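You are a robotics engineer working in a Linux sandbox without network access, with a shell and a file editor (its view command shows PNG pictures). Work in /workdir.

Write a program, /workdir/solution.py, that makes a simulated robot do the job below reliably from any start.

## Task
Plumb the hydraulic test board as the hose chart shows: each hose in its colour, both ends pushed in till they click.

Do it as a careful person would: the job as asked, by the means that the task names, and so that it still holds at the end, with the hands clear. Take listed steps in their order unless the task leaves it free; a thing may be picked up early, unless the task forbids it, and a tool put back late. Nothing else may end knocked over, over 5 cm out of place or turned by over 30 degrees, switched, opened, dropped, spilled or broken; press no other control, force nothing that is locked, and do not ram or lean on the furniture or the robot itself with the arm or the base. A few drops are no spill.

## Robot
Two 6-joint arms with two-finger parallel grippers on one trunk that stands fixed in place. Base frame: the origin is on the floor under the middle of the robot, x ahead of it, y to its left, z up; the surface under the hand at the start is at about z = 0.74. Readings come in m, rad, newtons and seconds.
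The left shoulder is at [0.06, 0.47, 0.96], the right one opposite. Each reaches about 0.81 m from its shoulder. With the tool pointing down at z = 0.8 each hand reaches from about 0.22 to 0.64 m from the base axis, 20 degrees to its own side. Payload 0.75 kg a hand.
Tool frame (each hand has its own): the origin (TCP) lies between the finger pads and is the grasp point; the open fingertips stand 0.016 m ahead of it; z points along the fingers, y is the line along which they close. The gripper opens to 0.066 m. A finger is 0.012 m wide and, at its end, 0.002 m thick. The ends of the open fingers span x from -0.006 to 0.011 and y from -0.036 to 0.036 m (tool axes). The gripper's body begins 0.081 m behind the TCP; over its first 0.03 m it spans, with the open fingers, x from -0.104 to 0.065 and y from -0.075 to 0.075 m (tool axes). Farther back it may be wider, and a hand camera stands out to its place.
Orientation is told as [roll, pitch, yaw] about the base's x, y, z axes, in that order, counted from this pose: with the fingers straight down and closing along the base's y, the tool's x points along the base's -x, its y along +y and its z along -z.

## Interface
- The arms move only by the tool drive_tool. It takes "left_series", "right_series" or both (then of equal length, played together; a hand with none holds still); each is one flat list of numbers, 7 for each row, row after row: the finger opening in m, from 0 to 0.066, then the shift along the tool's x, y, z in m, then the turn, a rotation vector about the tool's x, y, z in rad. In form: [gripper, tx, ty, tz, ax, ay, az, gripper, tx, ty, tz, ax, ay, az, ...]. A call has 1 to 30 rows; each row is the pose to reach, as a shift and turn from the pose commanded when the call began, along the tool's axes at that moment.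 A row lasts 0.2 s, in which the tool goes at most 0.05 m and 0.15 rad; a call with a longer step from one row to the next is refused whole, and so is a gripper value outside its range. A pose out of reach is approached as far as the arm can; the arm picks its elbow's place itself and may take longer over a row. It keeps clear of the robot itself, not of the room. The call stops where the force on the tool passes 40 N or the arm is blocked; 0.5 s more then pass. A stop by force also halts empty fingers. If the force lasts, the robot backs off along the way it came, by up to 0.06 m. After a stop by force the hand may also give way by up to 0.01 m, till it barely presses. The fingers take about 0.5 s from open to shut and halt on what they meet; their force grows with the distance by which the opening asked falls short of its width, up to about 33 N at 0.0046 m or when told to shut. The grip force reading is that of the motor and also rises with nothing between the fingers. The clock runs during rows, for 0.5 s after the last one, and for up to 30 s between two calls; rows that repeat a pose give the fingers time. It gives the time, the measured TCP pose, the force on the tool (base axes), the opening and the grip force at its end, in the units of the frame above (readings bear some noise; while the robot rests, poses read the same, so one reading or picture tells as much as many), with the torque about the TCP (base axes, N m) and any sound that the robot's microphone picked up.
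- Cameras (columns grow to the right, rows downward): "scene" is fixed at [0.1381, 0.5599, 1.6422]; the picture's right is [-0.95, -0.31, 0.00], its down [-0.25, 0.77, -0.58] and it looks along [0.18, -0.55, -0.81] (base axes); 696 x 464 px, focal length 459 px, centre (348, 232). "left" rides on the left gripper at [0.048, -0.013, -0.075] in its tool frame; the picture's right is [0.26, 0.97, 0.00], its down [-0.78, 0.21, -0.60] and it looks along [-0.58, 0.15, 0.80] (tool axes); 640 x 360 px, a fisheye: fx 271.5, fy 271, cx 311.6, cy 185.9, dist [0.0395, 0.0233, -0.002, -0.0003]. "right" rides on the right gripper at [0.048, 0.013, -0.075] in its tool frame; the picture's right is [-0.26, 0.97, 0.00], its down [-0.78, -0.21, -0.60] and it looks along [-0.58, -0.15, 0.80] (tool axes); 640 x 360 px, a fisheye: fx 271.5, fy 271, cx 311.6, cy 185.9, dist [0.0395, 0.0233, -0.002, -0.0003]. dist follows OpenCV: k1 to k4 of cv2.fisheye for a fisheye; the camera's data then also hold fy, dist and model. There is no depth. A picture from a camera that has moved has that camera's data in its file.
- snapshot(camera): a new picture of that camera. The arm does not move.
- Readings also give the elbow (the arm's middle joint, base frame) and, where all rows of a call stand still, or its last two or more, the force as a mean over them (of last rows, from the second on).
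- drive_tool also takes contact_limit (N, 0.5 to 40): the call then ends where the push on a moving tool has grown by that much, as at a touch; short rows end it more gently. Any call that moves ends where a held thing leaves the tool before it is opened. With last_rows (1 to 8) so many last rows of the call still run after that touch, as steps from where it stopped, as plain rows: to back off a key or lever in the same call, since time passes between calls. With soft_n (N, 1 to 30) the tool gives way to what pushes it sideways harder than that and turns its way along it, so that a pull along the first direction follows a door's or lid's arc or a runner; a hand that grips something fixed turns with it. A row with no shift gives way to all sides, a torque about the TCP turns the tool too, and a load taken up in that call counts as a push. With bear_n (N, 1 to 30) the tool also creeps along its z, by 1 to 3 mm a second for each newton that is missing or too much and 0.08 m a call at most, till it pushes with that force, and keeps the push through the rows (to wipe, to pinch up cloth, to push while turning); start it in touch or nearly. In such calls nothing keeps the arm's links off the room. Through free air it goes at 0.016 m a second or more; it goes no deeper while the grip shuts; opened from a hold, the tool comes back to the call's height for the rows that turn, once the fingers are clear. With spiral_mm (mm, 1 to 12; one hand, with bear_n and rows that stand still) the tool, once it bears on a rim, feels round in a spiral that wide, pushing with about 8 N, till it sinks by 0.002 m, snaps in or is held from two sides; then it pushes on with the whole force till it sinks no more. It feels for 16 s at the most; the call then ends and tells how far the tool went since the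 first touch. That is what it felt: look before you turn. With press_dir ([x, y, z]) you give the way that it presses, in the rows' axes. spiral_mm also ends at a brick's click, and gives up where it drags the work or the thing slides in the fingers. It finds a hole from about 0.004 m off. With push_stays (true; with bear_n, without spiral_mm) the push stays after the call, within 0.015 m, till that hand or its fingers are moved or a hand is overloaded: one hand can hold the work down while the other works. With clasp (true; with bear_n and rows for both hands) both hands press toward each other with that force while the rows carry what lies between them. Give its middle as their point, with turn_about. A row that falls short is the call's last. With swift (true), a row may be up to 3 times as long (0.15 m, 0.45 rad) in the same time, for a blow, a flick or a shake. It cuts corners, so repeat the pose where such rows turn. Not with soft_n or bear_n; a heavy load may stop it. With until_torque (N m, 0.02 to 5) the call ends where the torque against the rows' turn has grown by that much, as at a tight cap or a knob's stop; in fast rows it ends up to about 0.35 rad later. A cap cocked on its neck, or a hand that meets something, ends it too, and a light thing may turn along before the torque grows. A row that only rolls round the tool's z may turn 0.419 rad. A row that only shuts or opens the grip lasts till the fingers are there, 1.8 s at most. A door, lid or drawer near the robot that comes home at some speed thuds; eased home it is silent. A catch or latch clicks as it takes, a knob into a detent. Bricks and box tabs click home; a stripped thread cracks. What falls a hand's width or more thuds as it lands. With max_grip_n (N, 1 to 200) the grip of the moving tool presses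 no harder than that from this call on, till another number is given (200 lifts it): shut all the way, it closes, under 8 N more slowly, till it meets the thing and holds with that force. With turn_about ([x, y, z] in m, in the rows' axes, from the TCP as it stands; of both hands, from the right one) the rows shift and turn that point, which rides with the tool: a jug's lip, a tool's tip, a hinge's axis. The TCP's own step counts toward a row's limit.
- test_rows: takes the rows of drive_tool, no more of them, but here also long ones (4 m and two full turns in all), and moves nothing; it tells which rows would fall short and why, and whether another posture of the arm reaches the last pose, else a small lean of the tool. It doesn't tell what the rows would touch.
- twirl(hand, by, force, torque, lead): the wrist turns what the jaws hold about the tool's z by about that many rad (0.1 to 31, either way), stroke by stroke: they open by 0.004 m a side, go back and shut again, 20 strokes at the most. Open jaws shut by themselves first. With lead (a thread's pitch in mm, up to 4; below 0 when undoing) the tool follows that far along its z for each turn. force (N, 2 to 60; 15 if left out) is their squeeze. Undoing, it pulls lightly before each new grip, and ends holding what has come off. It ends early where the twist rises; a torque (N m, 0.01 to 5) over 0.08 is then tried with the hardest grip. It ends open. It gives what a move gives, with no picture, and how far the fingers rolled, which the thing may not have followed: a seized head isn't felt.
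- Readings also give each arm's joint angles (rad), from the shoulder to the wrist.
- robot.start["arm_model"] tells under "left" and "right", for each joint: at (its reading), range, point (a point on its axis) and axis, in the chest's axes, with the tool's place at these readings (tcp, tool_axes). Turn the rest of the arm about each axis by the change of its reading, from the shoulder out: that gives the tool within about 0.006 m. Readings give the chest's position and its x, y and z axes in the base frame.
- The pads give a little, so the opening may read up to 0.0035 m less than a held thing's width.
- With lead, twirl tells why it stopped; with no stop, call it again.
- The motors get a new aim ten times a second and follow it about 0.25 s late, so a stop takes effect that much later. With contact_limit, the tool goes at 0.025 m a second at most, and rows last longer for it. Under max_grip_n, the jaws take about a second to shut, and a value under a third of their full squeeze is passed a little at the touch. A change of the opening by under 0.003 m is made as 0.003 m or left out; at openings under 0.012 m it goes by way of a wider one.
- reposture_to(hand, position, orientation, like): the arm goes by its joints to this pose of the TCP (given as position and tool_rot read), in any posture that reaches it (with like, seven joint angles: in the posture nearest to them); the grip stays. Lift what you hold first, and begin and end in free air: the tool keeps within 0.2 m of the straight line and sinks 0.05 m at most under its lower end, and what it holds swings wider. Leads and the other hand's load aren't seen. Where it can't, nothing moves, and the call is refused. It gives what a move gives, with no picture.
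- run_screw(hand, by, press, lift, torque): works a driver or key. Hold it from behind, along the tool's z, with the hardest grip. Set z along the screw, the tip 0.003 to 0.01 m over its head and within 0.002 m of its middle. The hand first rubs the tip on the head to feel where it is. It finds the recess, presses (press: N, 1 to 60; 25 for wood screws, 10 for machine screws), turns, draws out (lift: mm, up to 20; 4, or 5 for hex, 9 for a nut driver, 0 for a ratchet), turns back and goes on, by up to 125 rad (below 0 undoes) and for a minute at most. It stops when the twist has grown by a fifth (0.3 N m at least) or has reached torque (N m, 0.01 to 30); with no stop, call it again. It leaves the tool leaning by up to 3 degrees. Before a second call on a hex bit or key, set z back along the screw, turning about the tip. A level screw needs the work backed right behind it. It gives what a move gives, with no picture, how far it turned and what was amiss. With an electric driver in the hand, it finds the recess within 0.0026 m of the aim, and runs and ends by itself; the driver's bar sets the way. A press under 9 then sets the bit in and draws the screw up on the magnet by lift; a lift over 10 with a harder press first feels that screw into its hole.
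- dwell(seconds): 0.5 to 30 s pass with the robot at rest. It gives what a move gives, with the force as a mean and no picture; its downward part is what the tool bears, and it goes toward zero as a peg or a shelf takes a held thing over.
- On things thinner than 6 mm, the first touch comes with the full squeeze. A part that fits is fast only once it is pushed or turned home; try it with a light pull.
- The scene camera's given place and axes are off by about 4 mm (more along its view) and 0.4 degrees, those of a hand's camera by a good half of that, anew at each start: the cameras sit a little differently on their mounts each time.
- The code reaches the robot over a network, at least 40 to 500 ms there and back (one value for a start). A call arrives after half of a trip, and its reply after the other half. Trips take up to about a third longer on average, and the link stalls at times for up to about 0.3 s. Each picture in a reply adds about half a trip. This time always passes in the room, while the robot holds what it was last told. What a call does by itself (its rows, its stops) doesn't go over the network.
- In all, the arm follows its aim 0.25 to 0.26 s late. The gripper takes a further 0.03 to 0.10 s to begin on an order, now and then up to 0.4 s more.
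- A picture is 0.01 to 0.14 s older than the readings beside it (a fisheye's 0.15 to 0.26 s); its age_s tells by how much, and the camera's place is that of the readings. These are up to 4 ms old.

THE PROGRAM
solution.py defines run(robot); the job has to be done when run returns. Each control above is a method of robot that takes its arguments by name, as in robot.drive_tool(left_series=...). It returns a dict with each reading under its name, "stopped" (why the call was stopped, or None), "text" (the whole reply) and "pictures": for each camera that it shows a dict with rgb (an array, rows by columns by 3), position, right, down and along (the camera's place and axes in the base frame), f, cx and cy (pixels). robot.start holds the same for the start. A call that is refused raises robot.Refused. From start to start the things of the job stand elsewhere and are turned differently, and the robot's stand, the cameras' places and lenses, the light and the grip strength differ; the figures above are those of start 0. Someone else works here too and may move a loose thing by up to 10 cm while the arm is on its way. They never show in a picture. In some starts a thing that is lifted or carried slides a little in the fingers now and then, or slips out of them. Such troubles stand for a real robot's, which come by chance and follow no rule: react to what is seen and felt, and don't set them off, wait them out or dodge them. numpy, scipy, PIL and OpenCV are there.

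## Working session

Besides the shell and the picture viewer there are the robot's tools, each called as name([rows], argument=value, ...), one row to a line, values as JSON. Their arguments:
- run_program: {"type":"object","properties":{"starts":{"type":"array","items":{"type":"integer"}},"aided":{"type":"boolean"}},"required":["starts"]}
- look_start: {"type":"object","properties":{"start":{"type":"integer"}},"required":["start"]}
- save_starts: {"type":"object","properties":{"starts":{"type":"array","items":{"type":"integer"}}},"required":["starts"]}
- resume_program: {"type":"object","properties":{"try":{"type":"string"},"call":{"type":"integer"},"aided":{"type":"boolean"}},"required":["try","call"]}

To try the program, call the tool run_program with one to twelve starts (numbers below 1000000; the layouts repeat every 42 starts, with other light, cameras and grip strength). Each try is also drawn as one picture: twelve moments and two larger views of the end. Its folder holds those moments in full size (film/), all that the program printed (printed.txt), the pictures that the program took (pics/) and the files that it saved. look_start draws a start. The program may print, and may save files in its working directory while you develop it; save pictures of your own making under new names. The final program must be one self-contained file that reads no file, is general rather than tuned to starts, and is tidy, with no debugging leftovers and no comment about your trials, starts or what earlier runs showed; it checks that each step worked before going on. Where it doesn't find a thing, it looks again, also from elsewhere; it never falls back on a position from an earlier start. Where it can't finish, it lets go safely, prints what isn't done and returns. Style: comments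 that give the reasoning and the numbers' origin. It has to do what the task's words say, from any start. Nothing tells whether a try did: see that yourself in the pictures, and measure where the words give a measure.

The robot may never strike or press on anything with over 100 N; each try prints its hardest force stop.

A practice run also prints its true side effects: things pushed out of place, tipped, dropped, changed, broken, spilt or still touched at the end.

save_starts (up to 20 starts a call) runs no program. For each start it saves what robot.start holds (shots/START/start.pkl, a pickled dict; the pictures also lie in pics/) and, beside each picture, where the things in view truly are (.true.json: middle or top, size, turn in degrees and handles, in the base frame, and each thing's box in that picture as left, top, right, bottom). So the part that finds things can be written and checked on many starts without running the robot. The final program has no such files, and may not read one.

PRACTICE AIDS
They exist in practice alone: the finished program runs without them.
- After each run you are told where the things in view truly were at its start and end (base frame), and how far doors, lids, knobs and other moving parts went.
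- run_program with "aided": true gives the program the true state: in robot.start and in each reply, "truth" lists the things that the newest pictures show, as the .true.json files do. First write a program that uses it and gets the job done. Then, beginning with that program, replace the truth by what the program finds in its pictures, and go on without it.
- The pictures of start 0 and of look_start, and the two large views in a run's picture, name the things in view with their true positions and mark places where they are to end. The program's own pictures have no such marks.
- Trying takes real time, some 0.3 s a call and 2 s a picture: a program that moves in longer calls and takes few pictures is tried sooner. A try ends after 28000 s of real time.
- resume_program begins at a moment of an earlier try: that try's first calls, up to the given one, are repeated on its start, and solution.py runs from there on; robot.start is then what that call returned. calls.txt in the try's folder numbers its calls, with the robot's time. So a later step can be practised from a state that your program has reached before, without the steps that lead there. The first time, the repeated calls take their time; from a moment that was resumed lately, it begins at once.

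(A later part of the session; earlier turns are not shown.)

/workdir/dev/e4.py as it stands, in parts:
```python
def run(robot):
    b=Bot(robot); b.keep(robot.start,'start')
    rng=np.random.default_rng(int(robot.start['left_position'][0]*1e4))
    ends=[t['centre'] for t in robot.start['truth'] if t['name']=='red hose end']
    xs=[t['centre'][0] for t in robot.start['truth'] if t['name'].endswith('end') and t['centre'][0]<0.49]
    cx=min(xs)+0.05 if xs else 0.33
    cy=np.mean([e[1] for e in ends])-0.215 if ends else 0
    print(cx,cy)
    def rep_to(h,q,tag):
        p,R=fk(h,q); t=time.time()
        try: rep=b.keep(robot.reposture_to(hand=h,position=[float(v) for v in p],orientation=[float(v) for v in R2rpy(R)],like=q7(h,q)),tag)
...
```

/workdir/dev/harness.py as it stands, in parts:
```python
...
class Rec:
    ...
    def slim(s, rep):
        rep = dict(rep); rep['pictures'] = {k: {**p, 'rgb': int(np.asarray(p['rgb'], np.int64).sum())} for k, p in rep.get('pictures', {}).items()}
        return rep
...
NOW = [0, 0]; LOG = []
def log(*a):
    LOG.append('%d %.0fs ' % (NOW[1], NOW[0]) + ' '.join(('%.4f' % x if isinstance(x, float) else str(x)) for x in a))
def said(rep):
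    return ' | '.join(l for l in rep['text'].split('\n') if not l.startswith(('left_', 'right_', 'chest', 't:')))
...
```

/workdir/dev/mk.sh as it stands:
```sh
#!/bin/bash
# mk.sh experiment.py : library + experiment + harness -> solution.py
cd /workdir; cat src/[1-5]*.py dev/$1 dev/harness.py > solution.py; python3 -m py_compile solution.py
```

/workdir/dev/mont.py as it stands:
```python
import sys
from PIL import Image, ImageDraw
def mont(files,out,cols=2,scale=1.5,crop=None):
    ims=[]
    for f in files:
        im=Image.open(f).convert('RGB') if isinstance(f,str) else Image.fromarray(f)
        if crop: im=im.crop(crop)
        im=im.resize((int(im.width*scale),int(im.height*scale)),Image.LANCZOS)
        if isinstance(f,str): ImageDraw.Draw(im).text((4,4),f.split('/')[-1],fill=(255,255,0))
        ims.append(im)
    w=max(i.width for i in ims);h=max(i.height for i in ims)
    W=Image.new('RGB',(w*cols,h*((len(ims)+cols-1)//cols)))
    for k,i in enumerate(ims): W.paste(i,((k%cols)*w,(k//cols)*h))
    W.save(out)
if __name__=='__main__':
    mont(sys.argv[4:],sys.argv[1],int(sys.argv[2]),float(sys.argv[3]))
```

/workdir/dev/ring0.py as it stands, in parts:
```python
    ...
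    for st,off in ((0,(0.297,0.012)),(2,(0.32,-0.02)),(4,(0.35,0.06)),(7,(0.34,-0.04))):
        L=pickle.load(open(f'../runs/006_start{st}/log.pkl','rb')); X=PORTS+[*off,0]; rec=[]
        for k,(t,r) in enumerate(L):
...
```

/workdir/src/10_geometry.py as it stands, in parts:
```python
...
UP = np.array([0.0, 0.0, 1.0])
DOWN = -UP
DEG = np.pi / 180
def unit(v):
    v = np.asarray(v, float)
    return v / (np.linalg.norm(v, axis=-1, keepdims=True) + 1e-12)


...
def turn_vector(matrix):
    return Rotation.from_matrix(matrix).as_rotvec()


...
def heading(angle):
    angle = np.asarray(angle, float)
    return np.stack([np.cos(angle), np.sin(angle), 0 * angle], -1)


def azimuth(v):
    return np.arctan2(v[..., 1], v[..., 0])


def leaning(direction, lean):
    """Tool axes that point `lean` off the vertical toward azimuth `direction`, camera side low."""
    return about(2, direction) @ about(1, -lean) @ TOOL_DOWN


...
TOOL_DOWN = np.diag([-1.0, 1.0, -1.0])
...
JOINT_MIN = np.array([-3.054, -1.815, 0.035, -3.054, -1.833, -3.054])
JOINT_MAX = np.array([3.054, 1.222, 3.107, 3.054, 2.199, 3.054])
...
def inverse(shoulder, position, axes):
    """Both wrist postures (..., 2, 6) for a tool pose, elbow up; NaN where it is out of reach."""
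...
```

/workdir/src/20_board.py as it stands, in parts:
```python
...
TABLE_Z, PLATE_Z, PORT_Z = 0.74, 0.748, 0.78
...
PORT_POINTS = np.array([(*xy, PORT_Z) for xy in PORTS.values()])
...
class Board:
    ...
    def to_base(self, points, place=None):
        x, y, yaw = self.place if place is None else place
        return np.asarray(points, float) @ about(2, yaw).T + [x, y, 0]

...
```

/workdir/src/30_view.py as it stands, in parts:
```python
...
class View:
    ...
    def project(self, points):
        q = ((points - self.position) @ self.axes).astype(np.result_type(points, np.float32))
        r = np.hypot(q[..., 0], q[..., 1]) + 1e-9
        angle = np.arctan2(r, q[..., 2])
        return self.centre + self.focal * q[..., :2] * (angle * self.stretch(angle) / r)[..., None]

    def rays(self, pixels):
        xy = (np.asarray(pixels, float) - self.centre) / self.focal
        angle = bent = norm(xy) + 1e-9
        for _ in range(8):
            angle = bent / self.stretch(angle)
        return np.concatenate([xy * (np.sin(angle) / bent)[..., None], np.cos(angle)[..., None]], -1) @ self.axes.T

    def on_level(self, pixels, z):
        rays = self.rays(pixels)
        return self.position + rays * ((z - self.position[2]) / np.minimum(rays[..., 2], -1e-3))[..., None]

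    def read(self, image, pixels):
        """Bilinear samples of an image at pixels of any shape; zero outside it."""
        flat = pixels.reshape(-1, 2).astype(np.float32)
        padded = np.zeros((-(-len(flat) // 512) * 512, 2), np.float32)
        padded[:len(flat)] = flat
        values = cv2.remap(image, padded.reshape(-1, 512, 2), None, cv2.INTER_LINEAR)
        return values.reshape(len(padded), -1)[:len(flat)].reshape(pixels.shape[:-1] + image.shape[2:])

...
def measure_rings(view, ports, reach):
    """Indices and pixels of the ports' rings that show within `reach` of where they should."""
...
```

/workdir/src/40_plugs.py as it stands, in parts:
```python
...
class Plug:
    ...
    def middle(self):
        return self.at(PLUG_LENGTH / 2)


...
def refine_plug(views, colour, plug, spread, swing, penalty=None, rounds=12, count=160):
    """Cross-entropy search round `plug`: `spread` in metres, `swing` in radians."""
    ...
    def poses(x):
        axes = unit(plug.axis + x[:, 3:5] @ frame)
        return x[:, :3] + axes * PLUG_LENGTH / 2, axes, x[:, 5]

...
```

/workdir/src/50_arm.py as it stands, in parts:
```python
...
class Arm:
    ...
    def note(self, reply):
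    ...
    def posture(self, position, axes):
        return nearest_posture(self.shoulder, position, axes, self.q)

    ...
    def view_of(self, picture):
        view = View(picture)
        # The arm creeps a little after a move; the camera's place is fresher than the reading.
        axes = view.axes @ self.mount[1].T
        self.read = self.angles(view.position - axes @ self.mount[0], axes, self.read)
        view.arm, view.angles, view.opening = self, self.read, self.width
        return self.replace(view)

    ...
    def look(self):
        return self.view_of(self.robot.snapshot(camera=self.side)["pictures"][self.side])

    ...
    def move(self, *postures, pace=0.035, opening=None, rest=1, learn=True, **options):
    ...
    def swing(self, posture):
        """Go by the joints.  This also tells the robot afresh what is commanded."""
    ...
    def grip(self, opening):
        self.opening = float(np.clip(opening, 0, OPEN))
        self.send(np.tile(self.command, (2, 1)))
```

```bash
cd /workdir; cat runs/008_start0/log.txt; ls runs/008_start0/pics/*.png | tail -9; python3 dev/mont.py v/a.png 2 1 $(ls runs/008_start0/pics/*.png | tail -8)
```

```text
0 0s files True /workdir/runs/008_start0 2
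1 3s park right True err [-0.7  1.8  1.3] [ 0.2 -0.5 -0. ] q [ 0.17 -0.14  2.    0.    1.28  0.17] dq [ 5. -8.  4.  2. -4.  4.] F [11.   1.5  2.3] None
2 7s cal left True err [ 0.8  0.9 -3.7] [0.1 0.1 0.1] q [-1.09  0.52  1.46  0.31  1.59  0.25] dq [ 3.  6.  4. -1. -7. -1.] F [ 1.3 -2.9  2.8] None
3 7s True 10 [-1.8  0.8 -0.7  6.   0.8 -0.6 -1.6  1.6 -0.4 -0.1 -0.  -0. ] [0.2996 0.0176 0.0104]
4 11s cal left True err [-0.4  0.  -0.3] [ 0.2 -0.1  0. ] q [-0.76  0.42  1.79 -0.67  0.83  0.2 ] dq [-2. -0.  0.  4. -1. -5.] F [ 9.5 -9.3 -4.8] None
5 11s True 10 [-1.3  0.2  0.3  6.  -0.2  0.6 -0.3  2.2  0.4 -0.4  0.2 -0. ] [ 0.3     0.0224 -0.0043]
6 18s cal left True err [ 1.9 -0.9 -0. ] [ 0.1 -0.3 -0.3] q [-0.94  0.46  1.65 -0.29  0.76  2.03] dq [ 1.  5. -8.  6.  2.  3.] F [-6.   7.1  1.1] None
7 18s True 9 [-1.5  0.3  0.2  5.9  0.   0.1 -0.8  2.3  0.2 -0.3 -0.  -0. ] [0.2996 0.0205 0.0022]
8 23s cal left True err [0.3 0.2 0.6] [ 0.2 -0.1  0. ] q [-0.9   0.29  2.01 -1.41  0.51  1.34] dq [ -0.  -2.  -2.  12.  -2. -11.] F [ 9.  -7.4 -5.2] None
9 23s True 8 [-1.5  0.3  0.2  5.9 -0.   0.1 -0.9  2.3  0.1 -0.3  0.  -0. ] [0.2996 0.0208 0.0016]
10 28s cal left True err [-2.7  0.5 -2. ] [-0.   0.7 -0.3] q [-1.32  0.6   1.46 -2.34 -1.05  1.24] dq [ -1.  -4.   8. -12.   8.   7.] F [-2.7 12.7  0.8] None
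11 28s True 8 [-1.5  0.3  0.2  5.9 -0.   0.1 -0.9  2.3  0.1 -0.3  0.  -0. ] [0.2996 0.0206 0.0019]
12 35s cal left True err [ 1.  -0.4  0.3] [ 0.  -0.1 -0.2] q [-0.7   0.48  1.61 -0.18  1.36 -0.46] dq [-0.  2. -5.  2.  2.  1.] F [-6.8  5.9 -0.1] None
13 35s True 7 [-1.5  0.3  0.2  5.9  0.   0.1 -0.8  2.3 -0.  -0.3  0.  -0. ] [0.2994 0.0206 0.0026]
14 38s park left True err [-0.5 -0.1  1.7] [-0.  -0.4  0.1] q [-0.17 -0.14  2.    0.    1.28 -0.17] dq [-1. -8.  2.  1. -2. -3.] F [10.5 -1.9  0.5] None
15 43s cal right True err [ 0.1  0.9 -5.1] [-0.4  0.3  0.2] q [ 1.12  0.63  1.26 -0.3   1.68 -0.24] dq [ 1. 15. -7.  1. -0. -4.] F [ -5.8 -13.9  -0.9] None
16 43s True 11 [ 1.1  0.1 -0.2 -0.5  2.3  5.7 -0.9 -0.4 -1.2  0.1 -0.3  0. ] [ 0.2926  0.0171 -0.0125]
17 48s cal right True err [-0.4 -1.4 -4.6] [-0.7  0.3 -0.1] q [ 0.83  0.47  1.69  0.65  0.83 -0.1 ] dq [ 0.  9. -1. -8.  2.  8.] F [ 9.6  9.6 -4.7] None
18 48s True 9 [ 1.   1.1 -2.1 -1.   2.6  4.9  1.2 -1.5  0.4  0.1 -0.2  0. ] [ 0.2973  0.0194 -0.0021]
19 54s cal right True err [ 1.4 -1.7 -0.9] [-0.1 -0.  -0. ] q [ 1.    0.55  1.49  0.26  0.82 -1.94] dq [-4. -0.  3.  0. -1. -4.] F [ -6.7 -11.3   1.5] None
20 54s True 9 [ 0.8  1.9 -2.8 -1.   3.1  4.9  3.8  1.7 -3.1  0.4 -0.2  0. ] [ 0.2964  0.0188 -0.0036]
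21 59s cal right True err [ 0.1 -0.2 -1.5] [-0.  0. -0.] q [ 0.96  0.37  1.89  1.35  0.46 -1.22] dq [-0.  3.  1.  7. -1. -8.] F [ 9.  10.9 -5.1] None
22 59s True 8 [ 0.8  1.4 -2.2 -1.1  2.6  4.9  3.2  2.  -2.   0.5 -0.1  0. ] [ 0.2961  0.0181 -0.0035]
23 65s cal right True err [-1.4  0.  -0.1] [0.2 0.3 0. ] q [ 1.34  0.72  1.23 -0.76  1.14  1.83] dq [ 1. -4.  5.  5. -4.  1.] F [ -3.1 -13.1   0.8] None
24 65s True 10 [ 0.8  0.6 -1.1 -1.5  2.1  4.6  2.5  1.3  0.9  0.1 -0.2  0. ] [ 0.2957  0.0163 -0.0015]
25 69s cal right True err [ 1.5 -1.5 -0.4] [-0.   0.2 -0.1] q [0.76 0.55 1.5  0.19 1.39 0.53] dq [-5.  2. -1.  0.  3. -4.] F [10.7  8.7 -4.8] None
26 69s True 8 [ 0.8  0.5 -1.1 -1.4  2.1  4.6  2.6  1.2  0.8  0.  -0.2  0. ] [ 0.2958  0.016  -0.0006]
27 73s park right True err [-1.2  0.6  2.3] [-0.4 -0.7 -0.1] q [ 0.17 -0.14  2.    0.    1.28  0.17] dq [  8. -13.   6.  -9.  -4.  13.] F [10.1  2.1  2.2] None
27 73s [np.float64(0.41), np.float64(0.79), np.float64(0.6), np.float64(0.44), np.float64(0.56), np.float64(0.66), np.float64(0.64), np.float64(0.74), np.float64(0.85), np.float64(0.43), np.float64(0.4), np.float64(0.41), np.float64(0.55), np.float64(0.45)]
28 80s watch right True err [ 0.4  0.1 -0.9] [-0.3 -0.1 -0.1] q [ 0.51  0.45  2.26 -1.1  -1.37  0.38] dq [ 0. -1. -0. -1.  7.  0.] F [-7.  -3.2  4.2] None
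29 83s show left True err [ 0.1 -1.  -1.3] [ 0.1 -0.  -0.2] q [-0.92  0.59  1.39  0.    1.17 -0.92] dq [-2.  5. -5.  1.  0.  1.] F [-8.   9.5  0.8] None
31 85s show left True err [ 0.1  0.7 -3.6] [-0.1  0.5  0.3] q [-0.92  0.59  1.39  0.    1.17 -0.92] dq [ 5.  6.  2. -9. -4.  3.] F [  9.2 -11.4  -3. ] None
33 90s show left True err [-0.3  1.2 -2.5] [ 0.3  0.1 -0.2] q [-0.92  0.59  1.39  0.    1.17  0.66] dq [ 0.  4.  3.  1. -1.  3.] F [ 0.3  0.  -5.5] None
35 92s show left True err [-1.  -0.4 -1.3] [-0.   0.4  0.2] q [-0.92  0.59  1.39  0.    1.17  0.66] dq [ 0.  4. -2. -6.  2. -2.] F [ 0.4 -0.4 -5.3] None
37 96s show left True err [ 0.2  0.8 -1.7] [0.2 0.1 0.2] q [-0.71  0.37  1.89 -1.27  0.65  1.84] dq [ 1.  2.  2. -1. -2. -1.] F [ 9.8 -7.2 -5.2] None
39 101s show left True err [ 0.1  0.1 -0.2] [ 0.1  0.1 -0.1] q [-0.92  0.59  1.39  0.    1.17  2.23] dq [ 1.  2. -4. -0.  5.  2.] F [-7.4  8.2  1.3] None
42 110s park left True err [-1.  -0.6  1.8] [-0.1 -0.3 -0.2] q [-0.17 -0.14  2.    0.    1.28 -0.17] dq [-2. -8.  3. -1. -0.  3.] F [10.3 -2.  -0.2] None
43 113s stand right True err [ 1.9 -1.7 -2.3] [-0.4 -0.2 -0.1] q [ 0.34  0.31  1.98 -2.13 -1.13  0.97] dq [-3.  4. -2. -6.  6. -0.] F [ 0.2 -0.8 -6.8] None
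45 116s chart right True err [ 2.6 -0.6  1.1] [-0.4 -0.6  0. ] q [-0.19  0.39  2.41 -1.67 -1.33  0.35] dq [ 0. -5. -7. -1.  5.  0.] F [ 1.7 -0.5  2.6] None
47 124s park right True err [ 0.4  0.7 -1.4] [-0.1  0.1  0.4] q [ 0.17 -0.14  2.    0.    1.28  0.17] dq [ 4.  4.  0. -2. -2. -3.] F [-8.7 -0.6 -3.6] None
47 124s [-0.0009  0.018   0.0043  0.0034  0.001  -0.0007] [0.0024 0.0093 0.0047 0.0038 0.0031 0.0031] [ 0.0019  0.0199  0.0057 -0.0038  0.0014  0.0014] [0.0026 0.0124 0.0078 0.0032 0.005  0.0044]
47 124s real 118 cpu 2
runs/008_start0/pics/036_right.png
runs/008_start0/pics/042_right.png
runs/008_start0/pics/045_right.png
runs/008_start0/pics/047_right.png
runs/008_start0/pics/050_right.png
runs/008_start0/pics/053_right.png
runs/008_start0/pics/056_right.png
runs/008_start0/pics/061_right.png
runs/008_start0/pics/064_right.png
```

View /workdir/v/a.png

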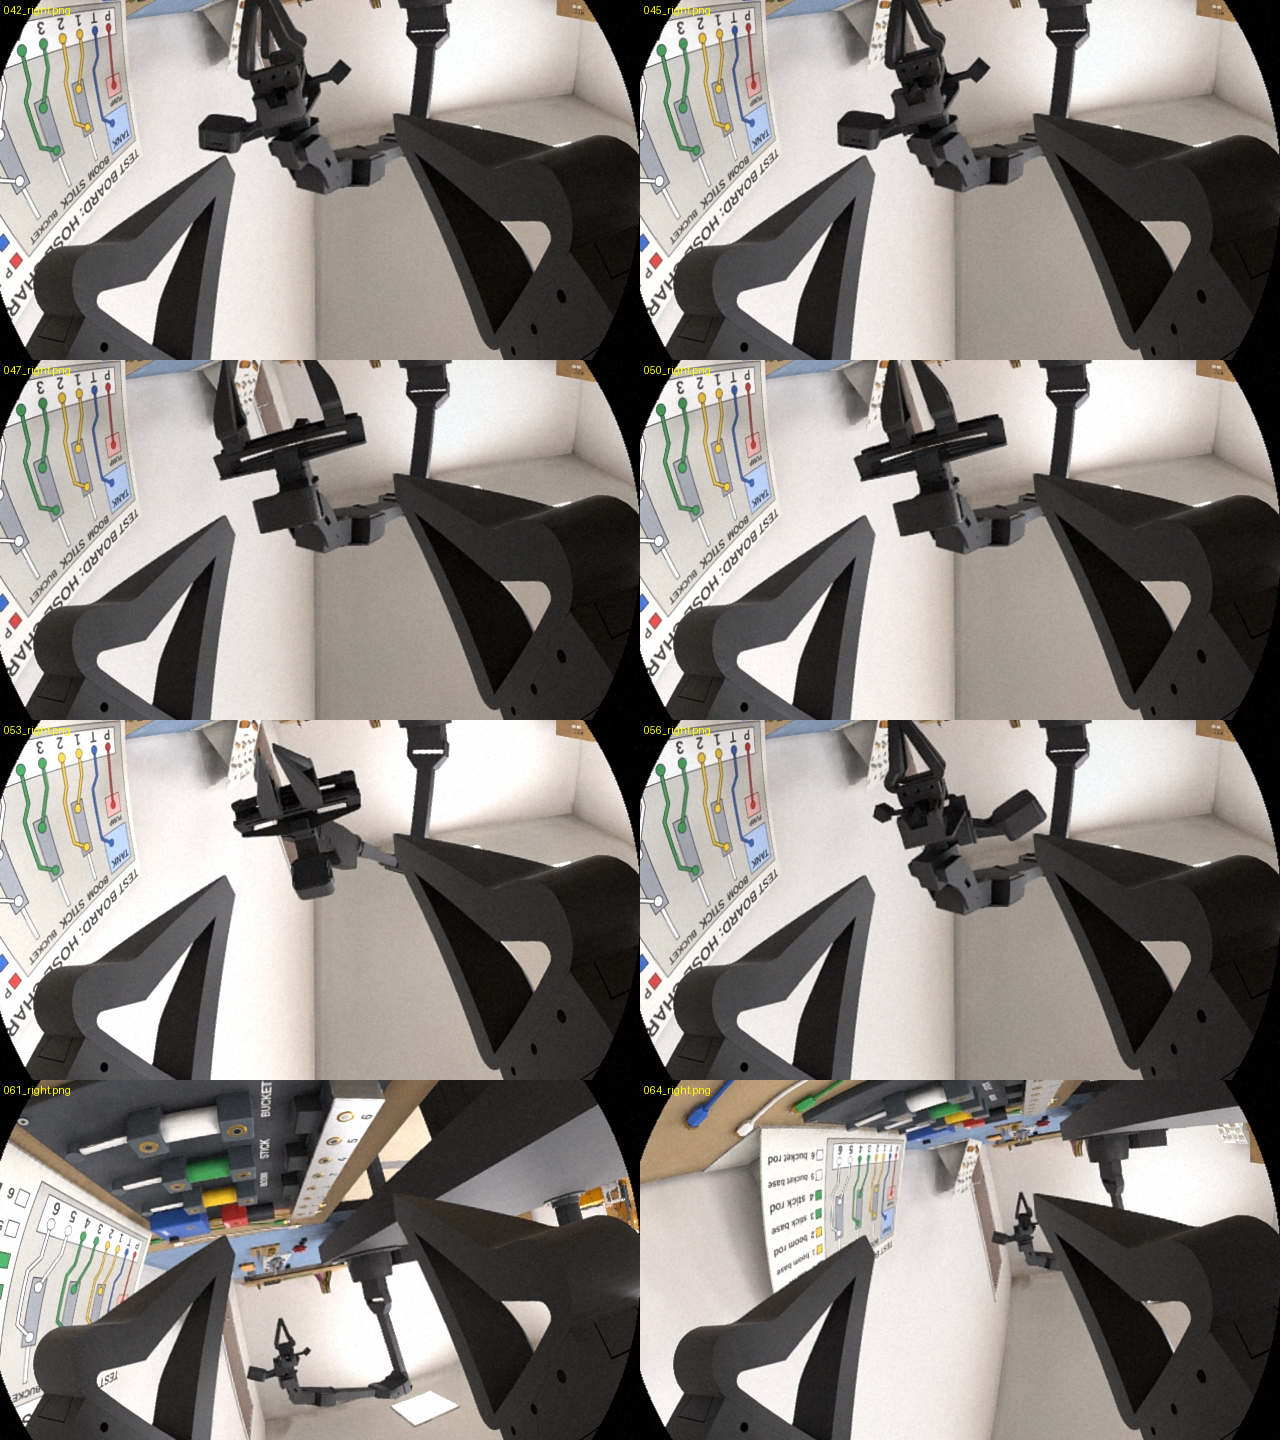

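```bash
cd /workdir/dev; cat > lib.py <<'E'
import glob,pickle,time,os,sys
from PIL import Image
exec(''.join(open(f).read() for f in sorted(glob.glob('/workdir/src/[1-5]*.py'))))
from mont import mont
np.set_printoptions(precision=4,suppress=True,linewidth=200)
def load(run):
    d=glob.glob(f'/workdir/runs/{run}*')[0]; L=pickle.load(open(d+'/log.pkl','rb')); by={}
    for f in sorted(glob.glob(d+'/pics/*.png')):
        im=np.array(Image.open(f).convert('RGB')); by[int(im.astype(np.int64).sum())]=im
    for n,kw,rep in L:
        if isinstance(rep,dict):
            for p in rep['pictures'].values(): p['rgb']=by.get(p['rgb'])
    return L
class Stub: pass
def all_views(run,state,start=None):
    L=load(run); r=Stub(); r.start=start or L[0][2]; arms=[Arm(r,'left'),Arm(r,'right')]
    for a,e in zip(arms,state['e']): a.errors=e
    out=[]
    for k,(n,kw,rep) in enumerate(L):
        if not isinstance(rep,dict): continue
        for a in arms:
            if 'left_position' in rep: a.note(rep)
        for a in arms:
            if a.side in rep['pictures'] and rep['pictures'][a.side]['rgb'] is not None:
                v=a.view_of(rep['pictures'][a.side]); v.call=k; v.poses={x.side:x.pose for x in arms}; v.truth=rep.get('truth'); out.append(v)
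    return out
def rect(v,origin,ex,ey,xr,yr,step,grid=0.02,gamma=0.5):
    xs=np.arange(*xr,step); ys=np.arange(*yr,step)[::-1]
    P=origin+xs[None,:,None]*ex+ys[:,None,None]*ey
    im=cv2.remap(v.rgb,v.project(P).astype(np.float32),None,cv2.INTER_CUBIC); im=(255*(im/255.)**gamma).astype(np.uint8).copy()
    for g in np.arange(np.ceil(xr[0]/grid),xr[1]/grid):
        c=int(round((g*grid-xr[0])/step)); im[::3,min(c,im.shape[1]-1)]=(255,0,0); cv2.putText(im,'%d'%round(g*grid*1000),(c,10),0,0.35,(0,0,255))
    for g in np.arange(np.ceil(yr[0]/grid),yr[1]/grid):
        c=int(round((ys[0]-g*grid)/step)); im[min(max(c,0),len(im)-1),::3]=(255,0,0); cv2.putText(im,'%d'%round(g*grid*1000),(0,c),0,0.35,(0,0,255))
    return im
E
cat > t.py <<'E'
from lib import *
S=pickle.load(open('../runs/008_start0/state.pkl','rb')); V=all_views('008',S)[-8:]
ims=[]
for k,ax in ((1,0),(5,0),(2,1),(3,1)):
    p,R=V[k].poses['left']; ims.append(rect(V[k],p,R[:,ax],-R[:,2],(-0.13,0.11),(-0.02,0.24),0.0004))
mont(ims,'../v/a.png',2,1)
E
python3 t.py
```

```text
(no output)
```

View /workdir/v/a.png

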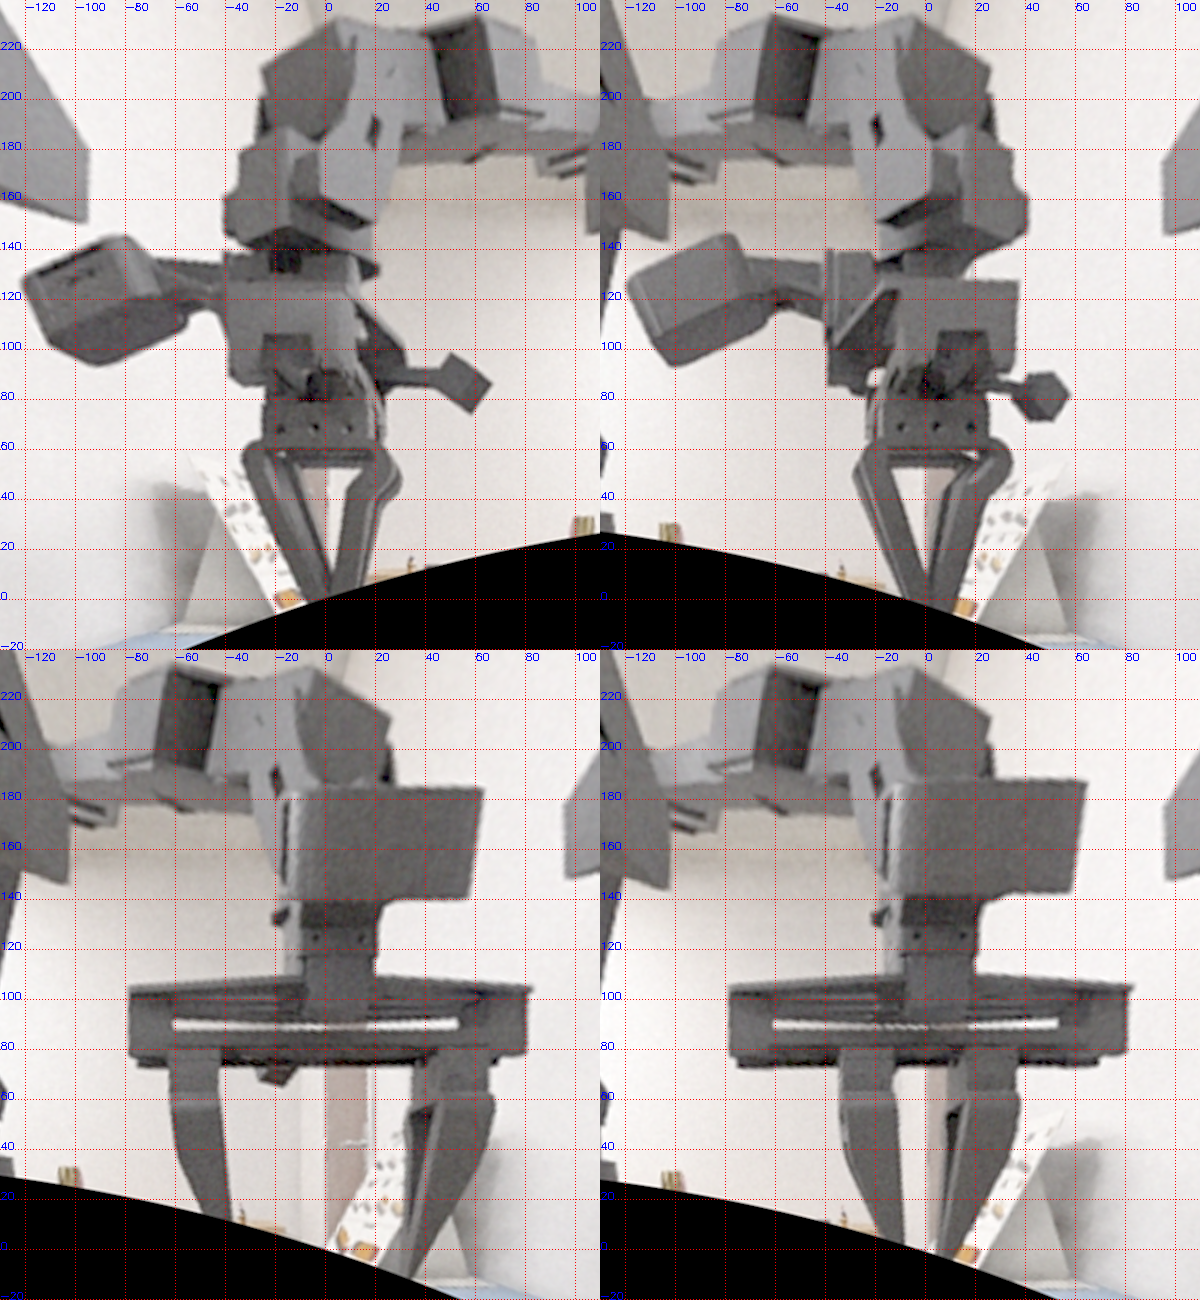

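```bash
cd /workdir/dev; cat > t.py <<'E'
from lib import *
S=pickle.load(open('../runs/008_start0/state.pkl','rb')); V=all_views('008',S)
L=load('008'); p=L[0][2]['pictures']['scene']; print({k:v for k,v in p.items() if k!='rgb'})
def ray(px): return unit(p['along']+p['right']*(px[0]-p['cx'])/p['f']+p['down']*(px[1]-p['cy'])/p['f'])
def hit(o,d,ax,val): return o+d*(val-o[ax])/d[ax]
o=p['position']; off=np.r_[S['b'][:2],0]
bl=hit(o,ray((191,301)),2,0.74); print('bl',bl-off); tl=hit(o,ray((95,207)),1,bl[1]); print('tl',tl-off,'tr',hit(o,ray((211,70)),2,tl[2])-off)
for px in ((457,82),(350,455),(613,100)): print([hit(o,ray(px),2,z) for z in (0.8,0.83)])
for px in ((343,447),(75,383),(150,310),(240,123),(420,165),(447,62)): print(px,hit(o,ray(px),2,0.74)-off)
def tri(obs):
    A=sum(np.eye(3)-np.outer(d,d) for o,d in obs); return np.linalg.solve(A,sum((np.eye(3)-np.outer(d,d))@o for o,d in obs))
a,b=V[-2],V[-1]
print('stand corner',tri([(a.position,a.rays(np.array([319.,172]))),(b.position,b.rays(np.array([445.,50])))]), tri([(a.position,a.rays(np.array([322.,192]))),(b.position,b.rays(np.array([447.,60])))]))
ims=[rect(v,np.array([0,0,z]),np.array([1.,0,0]),np.array([0,1.,0]),(0.05,0.85),(-0.75,0.75),0.0015,0.1,0.7) for v,z in ((V[0],0.74),(V[1],0.74))]
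mont(ims,'../v/a.png',2,1)
mont([cv2.resize(x.rgb[:240,280:],None,fx=2,fy=2) for x in (a,b)],'../v/b.png',2,1)
E
python3 t.py
```

```text
{'position': array([0.1381, 0.5599, 1.6422]), 'right': array([-0.9506, -0.3104,  0.    ]), 'down': array([-0.2522,  0.7725, -0.5828]), 'along': array([ 0.1809, -0.5541, -0.8126]), 'f': 458.9, 'cx': 348.0, 'cy': 232.0, 'age_s': 0.027}
bl [0.3116 0.2114 0.74  ]
tl [0.4045 0.2114 1.0314] tr [ 0.3996 -0.195   1.0314]
[array([ 0.1889, -0.6319,  0.8   ]), array([ 0.1871, -0.5894,  0.83  ])]
[array([0.1798, 0.4215, 0.8   ]), array([0.1783, 0.4264, 0.83  ])]
[array([-0.2478, -0.6879,  0.8   ]), array([-0.234 , -0.6434,  0.83  ])]
(343, 447) [-0.0969  0.387   0.74  ]
(75, 383) [0.4383 0.4404 0.74  ]
(150, 310) [0.3848 0.258  0.74  ]
(240, 123) [ 0.464  -0.3454  0.74  ]
(420, 165) [-0.0726 -0.3435  0.74  ]
(447, 62) [-0.053  -0.8278  0.74  ]
stand corner [0.2163 0.2339 0.8343] [0.2092 0.2665 0.8652]
```

View /workdir/v/a.png

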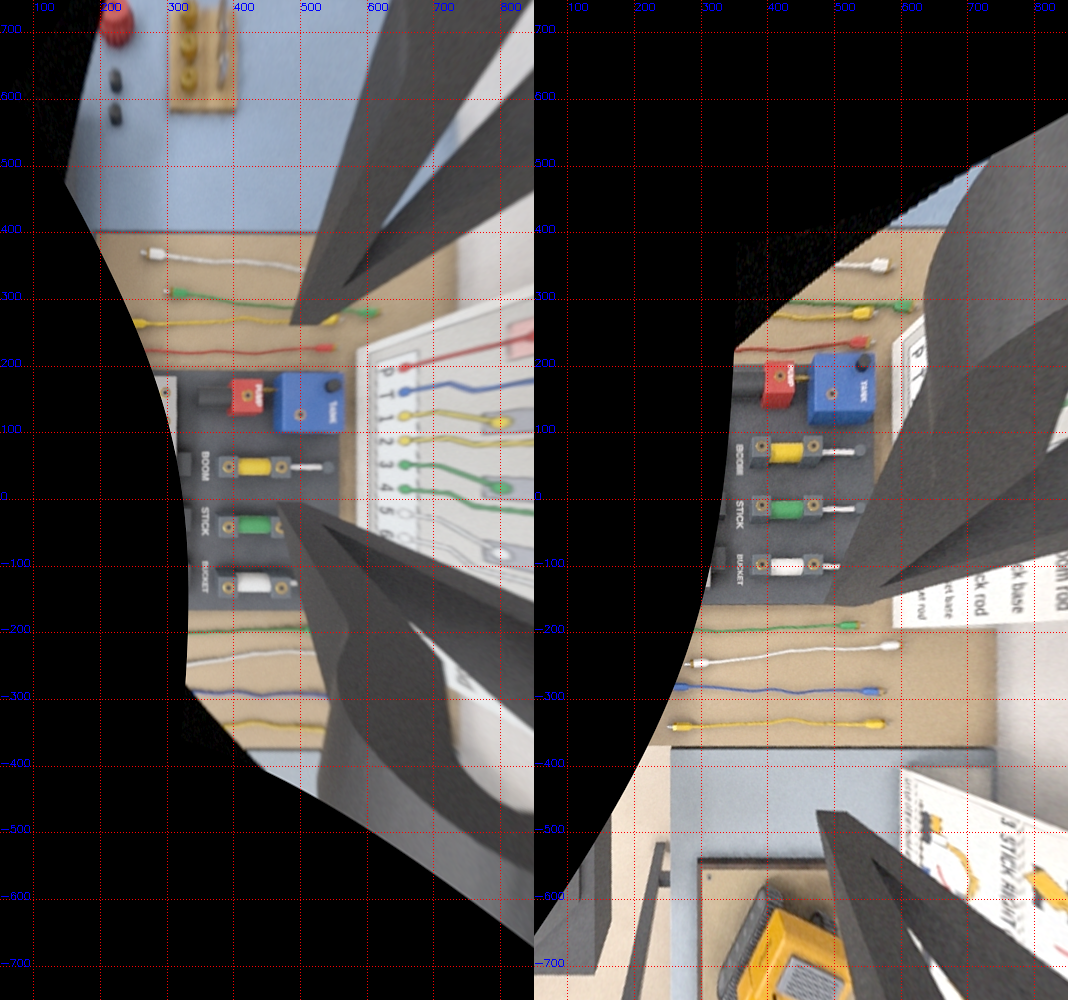

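View /workdir/v/b.png

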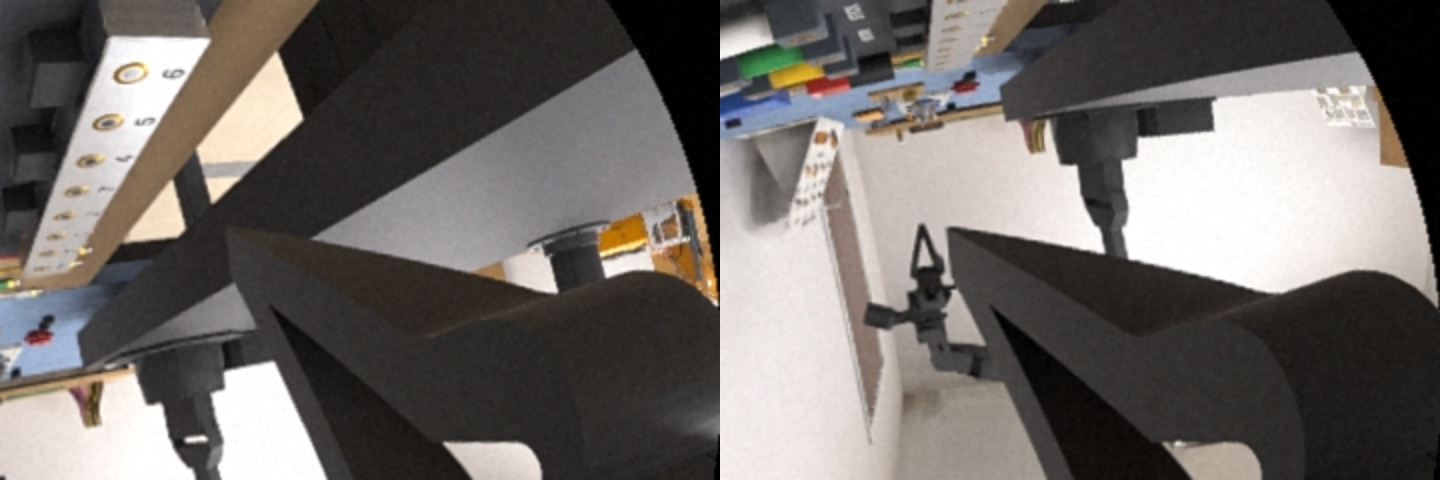

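```bash
cd /workdir; cat >> dev/harness.py <<'E'
class _P(pickle.Pickler):
    def persistent_id(s, o):
        if isinstance(o, type) and globals().get(o.__name__) is o and o.__module__ == __name__: return o.__name__
        if type(o).__name__ in ('Rec', 'Stub', 'Replay'): return 'robot'
def checkpoint(obj, name=None):
    with open(name or 'ck_%d.pkl' % (NOW[1] + BASE[0]), 'wb') as f: _P(f).dump(obj)
    log('checkpoint', NOW[1] + BASE[0])
BASE = [0]
def restore(robot, run, call):
    import glob
    class U(pickle.Unpickler):
        def persistent_load(s, k): return robot if k == 'robot' else globals()[k]
    BASE[0] = call
    return U(open(glob.glob('/workdir/runs/%s*/ck_%d.pkl' % (run, call))[0], 'rb')).load()
E
sed -i "s/LOG.append('%d %.0fs ' % (NOW\[1\], NOW\[0\])/LOG.append('%d %.0fs ' % (NOW[1] + BASE[0], NOW[0])/" dev/harness.py
cat > dev/xc.py <<'E'

def ik(arm,p,R,like=None):
    both=inverse(arm.shoulder,np.array(p,float),R); like=arm.q if like is None else like
    ok=[q for q in both if np.all(q>JOINT_MIN+0.05) and np.all(q<JOINT_MAX-0.05)]
    return min(ok,key=lambda q:np.abs(q-like).sum()+2*abs(q[3]))
def go(arm,p,R,tag='',near=False,**kw):
    q=arm.posture(p,R) if near else ik(arm,p,R); ok=arm.move(q,**kw); tp,tR=arm.pose
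    log(tag,arm.side,ok,'err',((tp-p)*1000).round(1),(turn_vector(tR@R.T)/DEG).round(1),'q',q.round(2),'F',arm.force,'w',arm.width,arm.reply['stopped'])
def park(a): go(a,[0.36,0.42*a.outward,0.98],TOOL_DOWN,'park')
def grasp_pose(plug,theta,back=0.0325,up=0.0072):
    a=plug.axis; n=unit(UP-a[2]*a); z=np.cos(theta)*a-np.sin(theta)*n; x=np.sin(theta)*a+np.cos(theta)*n
    return plug.tip-back*a+up*n, np.array([x,np.cross(z,x),z]).T
def show(p): return 'mid %s az %.0f dip %.0f s %.2f'%(p.middle.round(4),azimuth(p.axis)/DEG,-np.arcsin(p.axis[2])/DEG,p.score)
def truth(arm,colour):
    rep=arm.robot.log[-1][2]
    for t in rep.get('truth',[]):
        if t['name']==colour+' hose end': log('   truth',{k:v for k,v in t.items() if k in('centre','yaw_deg','yaw','tilt','tilt_deg','turn')})
def in_hand(arm,colour,guess):
    v=arm.look(); p,R=v.tool
    g=Plug(p+R@guess.tip,R@guess.axis)
    pen=lambda t,a:(((t-0.022*a-p)@R[:,1])/0.02)**2+((a@R[:,1])/0.5)**2
    f=refine_plug([v],colour,g,0.003,0.1,pen,rounds=16,count=200)
    h=Plug((f.tip-p)@R,f.axis@R,f.score); log('in hand',(h.tip*1000).round(1),'theta %.1f side %.1f s %.2f'%(np.arctan2(h.axis[0],h.axis[2])/DEG,h.axis[1]/DEG,h.score),show(f)); truth(arm,colour)
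    return h,v
def upright(held,tip,az):
    a=held.axis; b=unit(UP-a[2]*a)   # tool z, square to the plug
    T=np.array([a,b,np.cross(a,b)]).T; h=heading(az); W=np.array([DOWN,h,np.cross(DOWN,h)]).T
    R=W@T.T; return tip-R@held.tip,R
E
cat > dev/x2.py <<'E'
def run(robot):
    S=pickle.load(open('/workdir/runs/008_start0/state.pkl','rb')); now=robot.start; BASE[0]=47
    robot.start=pickle.load(open('/workdir/runs/008_start0/log.pkl','rb'))[0][2]
    for p in robot.start['pictures'].values(): p['rgb']=np.zeros((360,640,3),np.uint8)
    arms=L,Rr=[Arm(robot,'left'),Arm(robot,'right')]; b=Board(); b.place=S['b']
    for a,e in zip(arms,S['e']): a.errors=e; a.note(now); a.swing(ik(a,[0.36,0.40*a.outward,0.96],TOOL_DOWN)); a.opening=0.03
    plug=Plug([0.231,0.219,0.746],[-1,0,0]); th=52*DEG
    flat=lambda t,a:((t[:,2]-0.746)/0.02)**2+(a[:,2]/0.5)**2
    p,R=grasp_pose(plug,th)
    go(L,p+[0.03,0,0.12],R,'over')
    for h in (0.05,0.02):
        go(L,p+h*UP,R,'above',near=True); v=L.look()
        plug=refine_plug([v],'red',plug,0.003,0.1,flat); log(show(plug)); truth(L,'red')
        plug=Plug([*plug.tip[:2],0.746],[*plug.axis[:2],0]); p,R=grasp_pose(plug,th)
    go(L,p-0.001*UP,R,'down',near=True,pace=0.006)
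    held=Plug((plug.tip-p)@R,plug.axis@R); log((held.tip*1000).round(1))
    L.look(); L.grip(0); log(L.width,said(L.reply))
    held,v=in_hand(L,'red',held)
    go(L,p+[0.01,0,0.08],R,'lift',near=True,pace=0.02)
    held,v=in_hand(L,'red',held)
    port=b.port('P')
    go(Rr,[0.34,-0.03,0.86],leaning(100*DEG,50*DEG),'watch')
    go(L,*upright(held,port+0.05*UP,-80*DEG),'carry',pace=0.02)
    held,v=in_hand(L,'red',held)
    go(L,*upright(held,port+0.008*UP,-80*DEG),'hover',near=True,pace=0.012)
    held,v=in_hand(L,'red',held)
    ports=b.to_base(PORT_POINTS); i,px=measure_rings(v,ports,0.005); log('rings',i,((v.on_level(px,PORT_Z)-ports[i])[:,:2]*1000).round(1).tolist())
    w=Rr.look(); p,R=v.tool; log('other',show(refine_plug([w],'red',Plug(p+R@held.tip,R@held.axis),0.002,0.1)))
    robot.snapshot(camera='scene'); truth(L,'red')
    checkpoint((arms,b,held))
E
cat dev/xc.py dev/x2.py > dev/x.py; dev/mk.sh x.py; python3 -c "
import pickle;print(pickle.load(open('runs/008_start0/log.pkl','rb'))[0][2]['truth'][:2])"
```

```text
[{'name': 'red hose', 'centre': [0.396, 0.22, 0.743], 'corners': [[0.267, 0.219, 0.746], [0.267, 0.219, 0.746], [0.524, 0.225, 0.746], [0.524, 0.225, 0.746]], 'top_z': 0.746}, {'name': 'red hose end', 'centre': [0.249, 0.219, 0.746], 'size': [0.012, 0.014, 0.036], 'yaw': -89.0, 'tilt': 90, 'foot_top_z': [0.737, 0.755]}]
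```

resume_program(try="runs/008_start0", call=47, aided=true)

```text
start 0: the program ran to its end; ended at 159 s after 21 calls; force stops 0; side effects: hose red a is still touched; picture: runs/009_start0/film.png
truly, at the start (base frame, m): red hose middle [0.396, 0.22, 0.743]; red hose end middle [0.249, 0.219, 0.746], turned -89.0 degrees; red hose end middle [0.542, 0.225, 0.746], turned -89.0 degrees; blue hose middle [0.411, -0.287, 0.743]; blue hose end middle [0.265, -0.282, 0.746], turned -91.0 degrees; blue hose end middle [0.558, -0.289, 0.746], turned -91.0 degrees; yellow hose middle [0.399, 0.265, 0.743]; yellow hose end middle [0.253, 0.259, 0.746], turned -89.0 degrees; yellow hose end middle [0.546, 0.267, 0.746], turned -88.0 degrees; yellow hose middle [0.416, -0.337, 0.743]; yellow hose end middle [0.27, -0.341, 0.746], turned -89.0 degrees; yellow hose end middle [0.562, -0.337, 0.746], turned -89.0 degrees; green hose middle [0.461, 0.29, 0.743]; green hose end middle [0.315, 0.306, 0.746], turned -96.0 degrees; green hose end middle [0.606, 0.278, 0.746], turned -96.0 degrees; green hose middle [0.379, -0.196, 0.743]
truly, at the end (base frame, m): red hose middle [0.386, 0.147, 0.821]; red hose end middle [0.299, 0.151, 0.806], turned -138.0 degrees; red hose end middle [0.486, 0.201, 0.75], turned -20.0 degrees; blue hose middle [0.411, -0.287, 0.743]; blue hose end middle [0.265, -0.282, 0.746], turned -91.0 degrees; blue hose end middle [0.558, -0.289, 0.746], turned -91.0 degrees; yellow hose middle [0.399, 0.265, 0.743]; yellow hose end middle [0.546, 0.267, 0.746], turned -88.0 degrees; yellow hose middle [0.416, -0.337, 0.743]; yellow hose end middle [0.27, -0.341, 0.746], turned -89.0 degrees; yellow hose end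 middle [0.562, -0.337, 0.746], turned -89.0 degrees; green hose middle [0.461, 0.29, 0.743]; green hose end middle [0.315, 0.306, 0.746], turned -96.0 degrees; green hose end middle [0.606, 0.278, 0.746], turned -96.0 degrees; green hose middle [0.379, -0.196, 0.743]; green hose end middle [0.233, -0.199, 0.746], turned -89.0 degrees
```

```bash
cd /workdir; cat runs/009_start0/log.txt; python3 dev/mont.py v/a.png 2 1 $(ls runs/009_start0/pics/*.png | tail -10 | sed -n '2p;4p;5p;6p;7p;8p;9p;10p')
```

```text
50 129s over left True err [ 0.2 -0.7 -1.6] [0.1 0.1 0.1] q [-0.61  0.47  1.71 -0.36  1.54 -0.49] F [-9.1  6.1  1.4] w 0.0295 None
51 130s above left True err [ 0.  -0.2 -1.6] [-0.3  0.  -0.1] q [-0.66  0.56  1.84 -0.4   1.31 -0.44] F [ 2.1 -1.   3.5] w 0.0295 None
52 130s mid [0.2467 0.2211 0.7469] az -179 dip 1 s 0.71
52 130s    truth {'centre': [0.249, 0.219, 0.746], 'yaw': -89.0, 'tilt': 90}
52 130s    truth {'centre': [0.542, 0.225, 0.746], 'yaw': -89.0, 'tilt': 90}
53 132s above left True err [-0.2 -0.6  0.4] [-0.1 -0.3  0.1] q [-0.65  0.63  1.86 -0.41  1.24 -0.41] F [ 1.7 -0.6  3.7] w 0.0295 None
54 132s mid [0.2467 0.2212 0.7468] az -179 dip 0 s 0.73
54 132s    truth {'centre': [0.249, 0.219, 0.746], 'yaw': -89.0, 'tilt': 90}
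54 132s    truth {'centre': [0.542, 0.225, 0.746], 'yaw': -89.0, 'tilt': 90}
55 135s down left True err [ 0.5 -0.7  1.7] [-0.4  0.1 -0.4] q [-0.65  0.68  1.85 -0.42  1.19 -0.39] F [-8.5  6.7  9.3] w 0.0293 None
55 135s [21.2  0.  25.7]
57 137s 0.0121 left joints allow a turn about the tool's z of: [3.316, -2.618]
58 137s in hand [21.6 -0.9 27.8] theta 53.2 side -1.7 s 0.61 mid [0.2462 0.2202 0.7447] az -177 dip -1 s 0.61
58 137s    truth {'centre': [0.249, 0.217, 0.746], 'yaw': -89.0, 'tilt': 91}
58 137s    truth {'centre': [0.542, 0.225, 0.746], 'yaw': -89.0, 'tilt': 90}
59 140s lift left True err [2.3 0.2 1.3] [ 0.1 -0.5  0.1] q [-0.63  0.5   1.83 -0.39  1.39 -0.47] F [-0.9  0.3 -7.5] w 0.0121 None
60 140s in hand [21.6 -0.7 29.2] theta 56.9 side -1.4 s 0.71 mid [0.2568 0.2216 0.8232] az -177 dip -4 s 0.71
60 140s    truth {'centre': [0.261, 0.218, 0.826], 'yaw': -88.0, 'tilt': 90}
60 140s    truth {'centre': [0.538, 0.225, 0.746], 'yaw': -87.0, 'tilt': 86}
61 146s watch right True err [ 1.8 -0.6 -1.2] [-0.1 -0.1 -0.1] q [ 0.76  0.52  1.8   1.28  0.73 -1.97] F [-5.8 -7.1  3.7] w 0.0301 None
63 154s carry left True err [ 0.1  0.3 -0.4] [ 0.4 -0.2 -0.1] q [-0.61  0.2   2.49  1.11 -0.72 -0.46] F [-7.4  2.4  3.9] w 0.0121 None
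64 154s in hand [21.5 -0.2 29.4] theta 58.0 side 0.3 s 0.56 mid [0.2957 0.1492 0.8475] az 47 dip 87 s 0.56
64 154s    truth {'centre': [0.298, 0.149, 0.848], 'yaw': -140.0, 'tilt': 3}
64 154s    truth {'centre': [0.485, 0.198, 0.751], 'yaw': -28.0, 'tilt': 59}
65 157s hover left True err [ 1.   1.  -0.1] [0.4 0.1 0.4] q [-0.6   0.38  2.49  0.95 -0.84 -0.27] F [-2.8  1.4  6.4] w 0.0121 None
66 157s in hand [18.4  0.2 36.7] theta 55.4 side -1.5 s 0.57 mid [0.2988 0.1435 0.8041] az -115 dip 87 s 0.57
66 157s    truth {'centre': [0.299, 0.151, 0.806], 'yaw': -138.0, 'tilt': 4}
66 157s    truth {'centre': [0.486, 0.201, 0.75], 'yaw': -20.0, 'tilt': 62}
66 157s rings [0 1] [[0.7, 0.1], [0.7, -1.0]]
67 157s other mid [0.2959 0.1431 0.8089] az 159 dip 85 s 0.60
68 157s    truth {'centre': [0.299, 0.151, 0.806], 'yaw': -138.0, 'tilt': 4}
68 157s    truth {'centre': [0.486, 0.201, 0.75], 'yaw': -20.0, 'tilt': 62}
68 157s checkpoint 68
68 157s real 53 cpu 1
```

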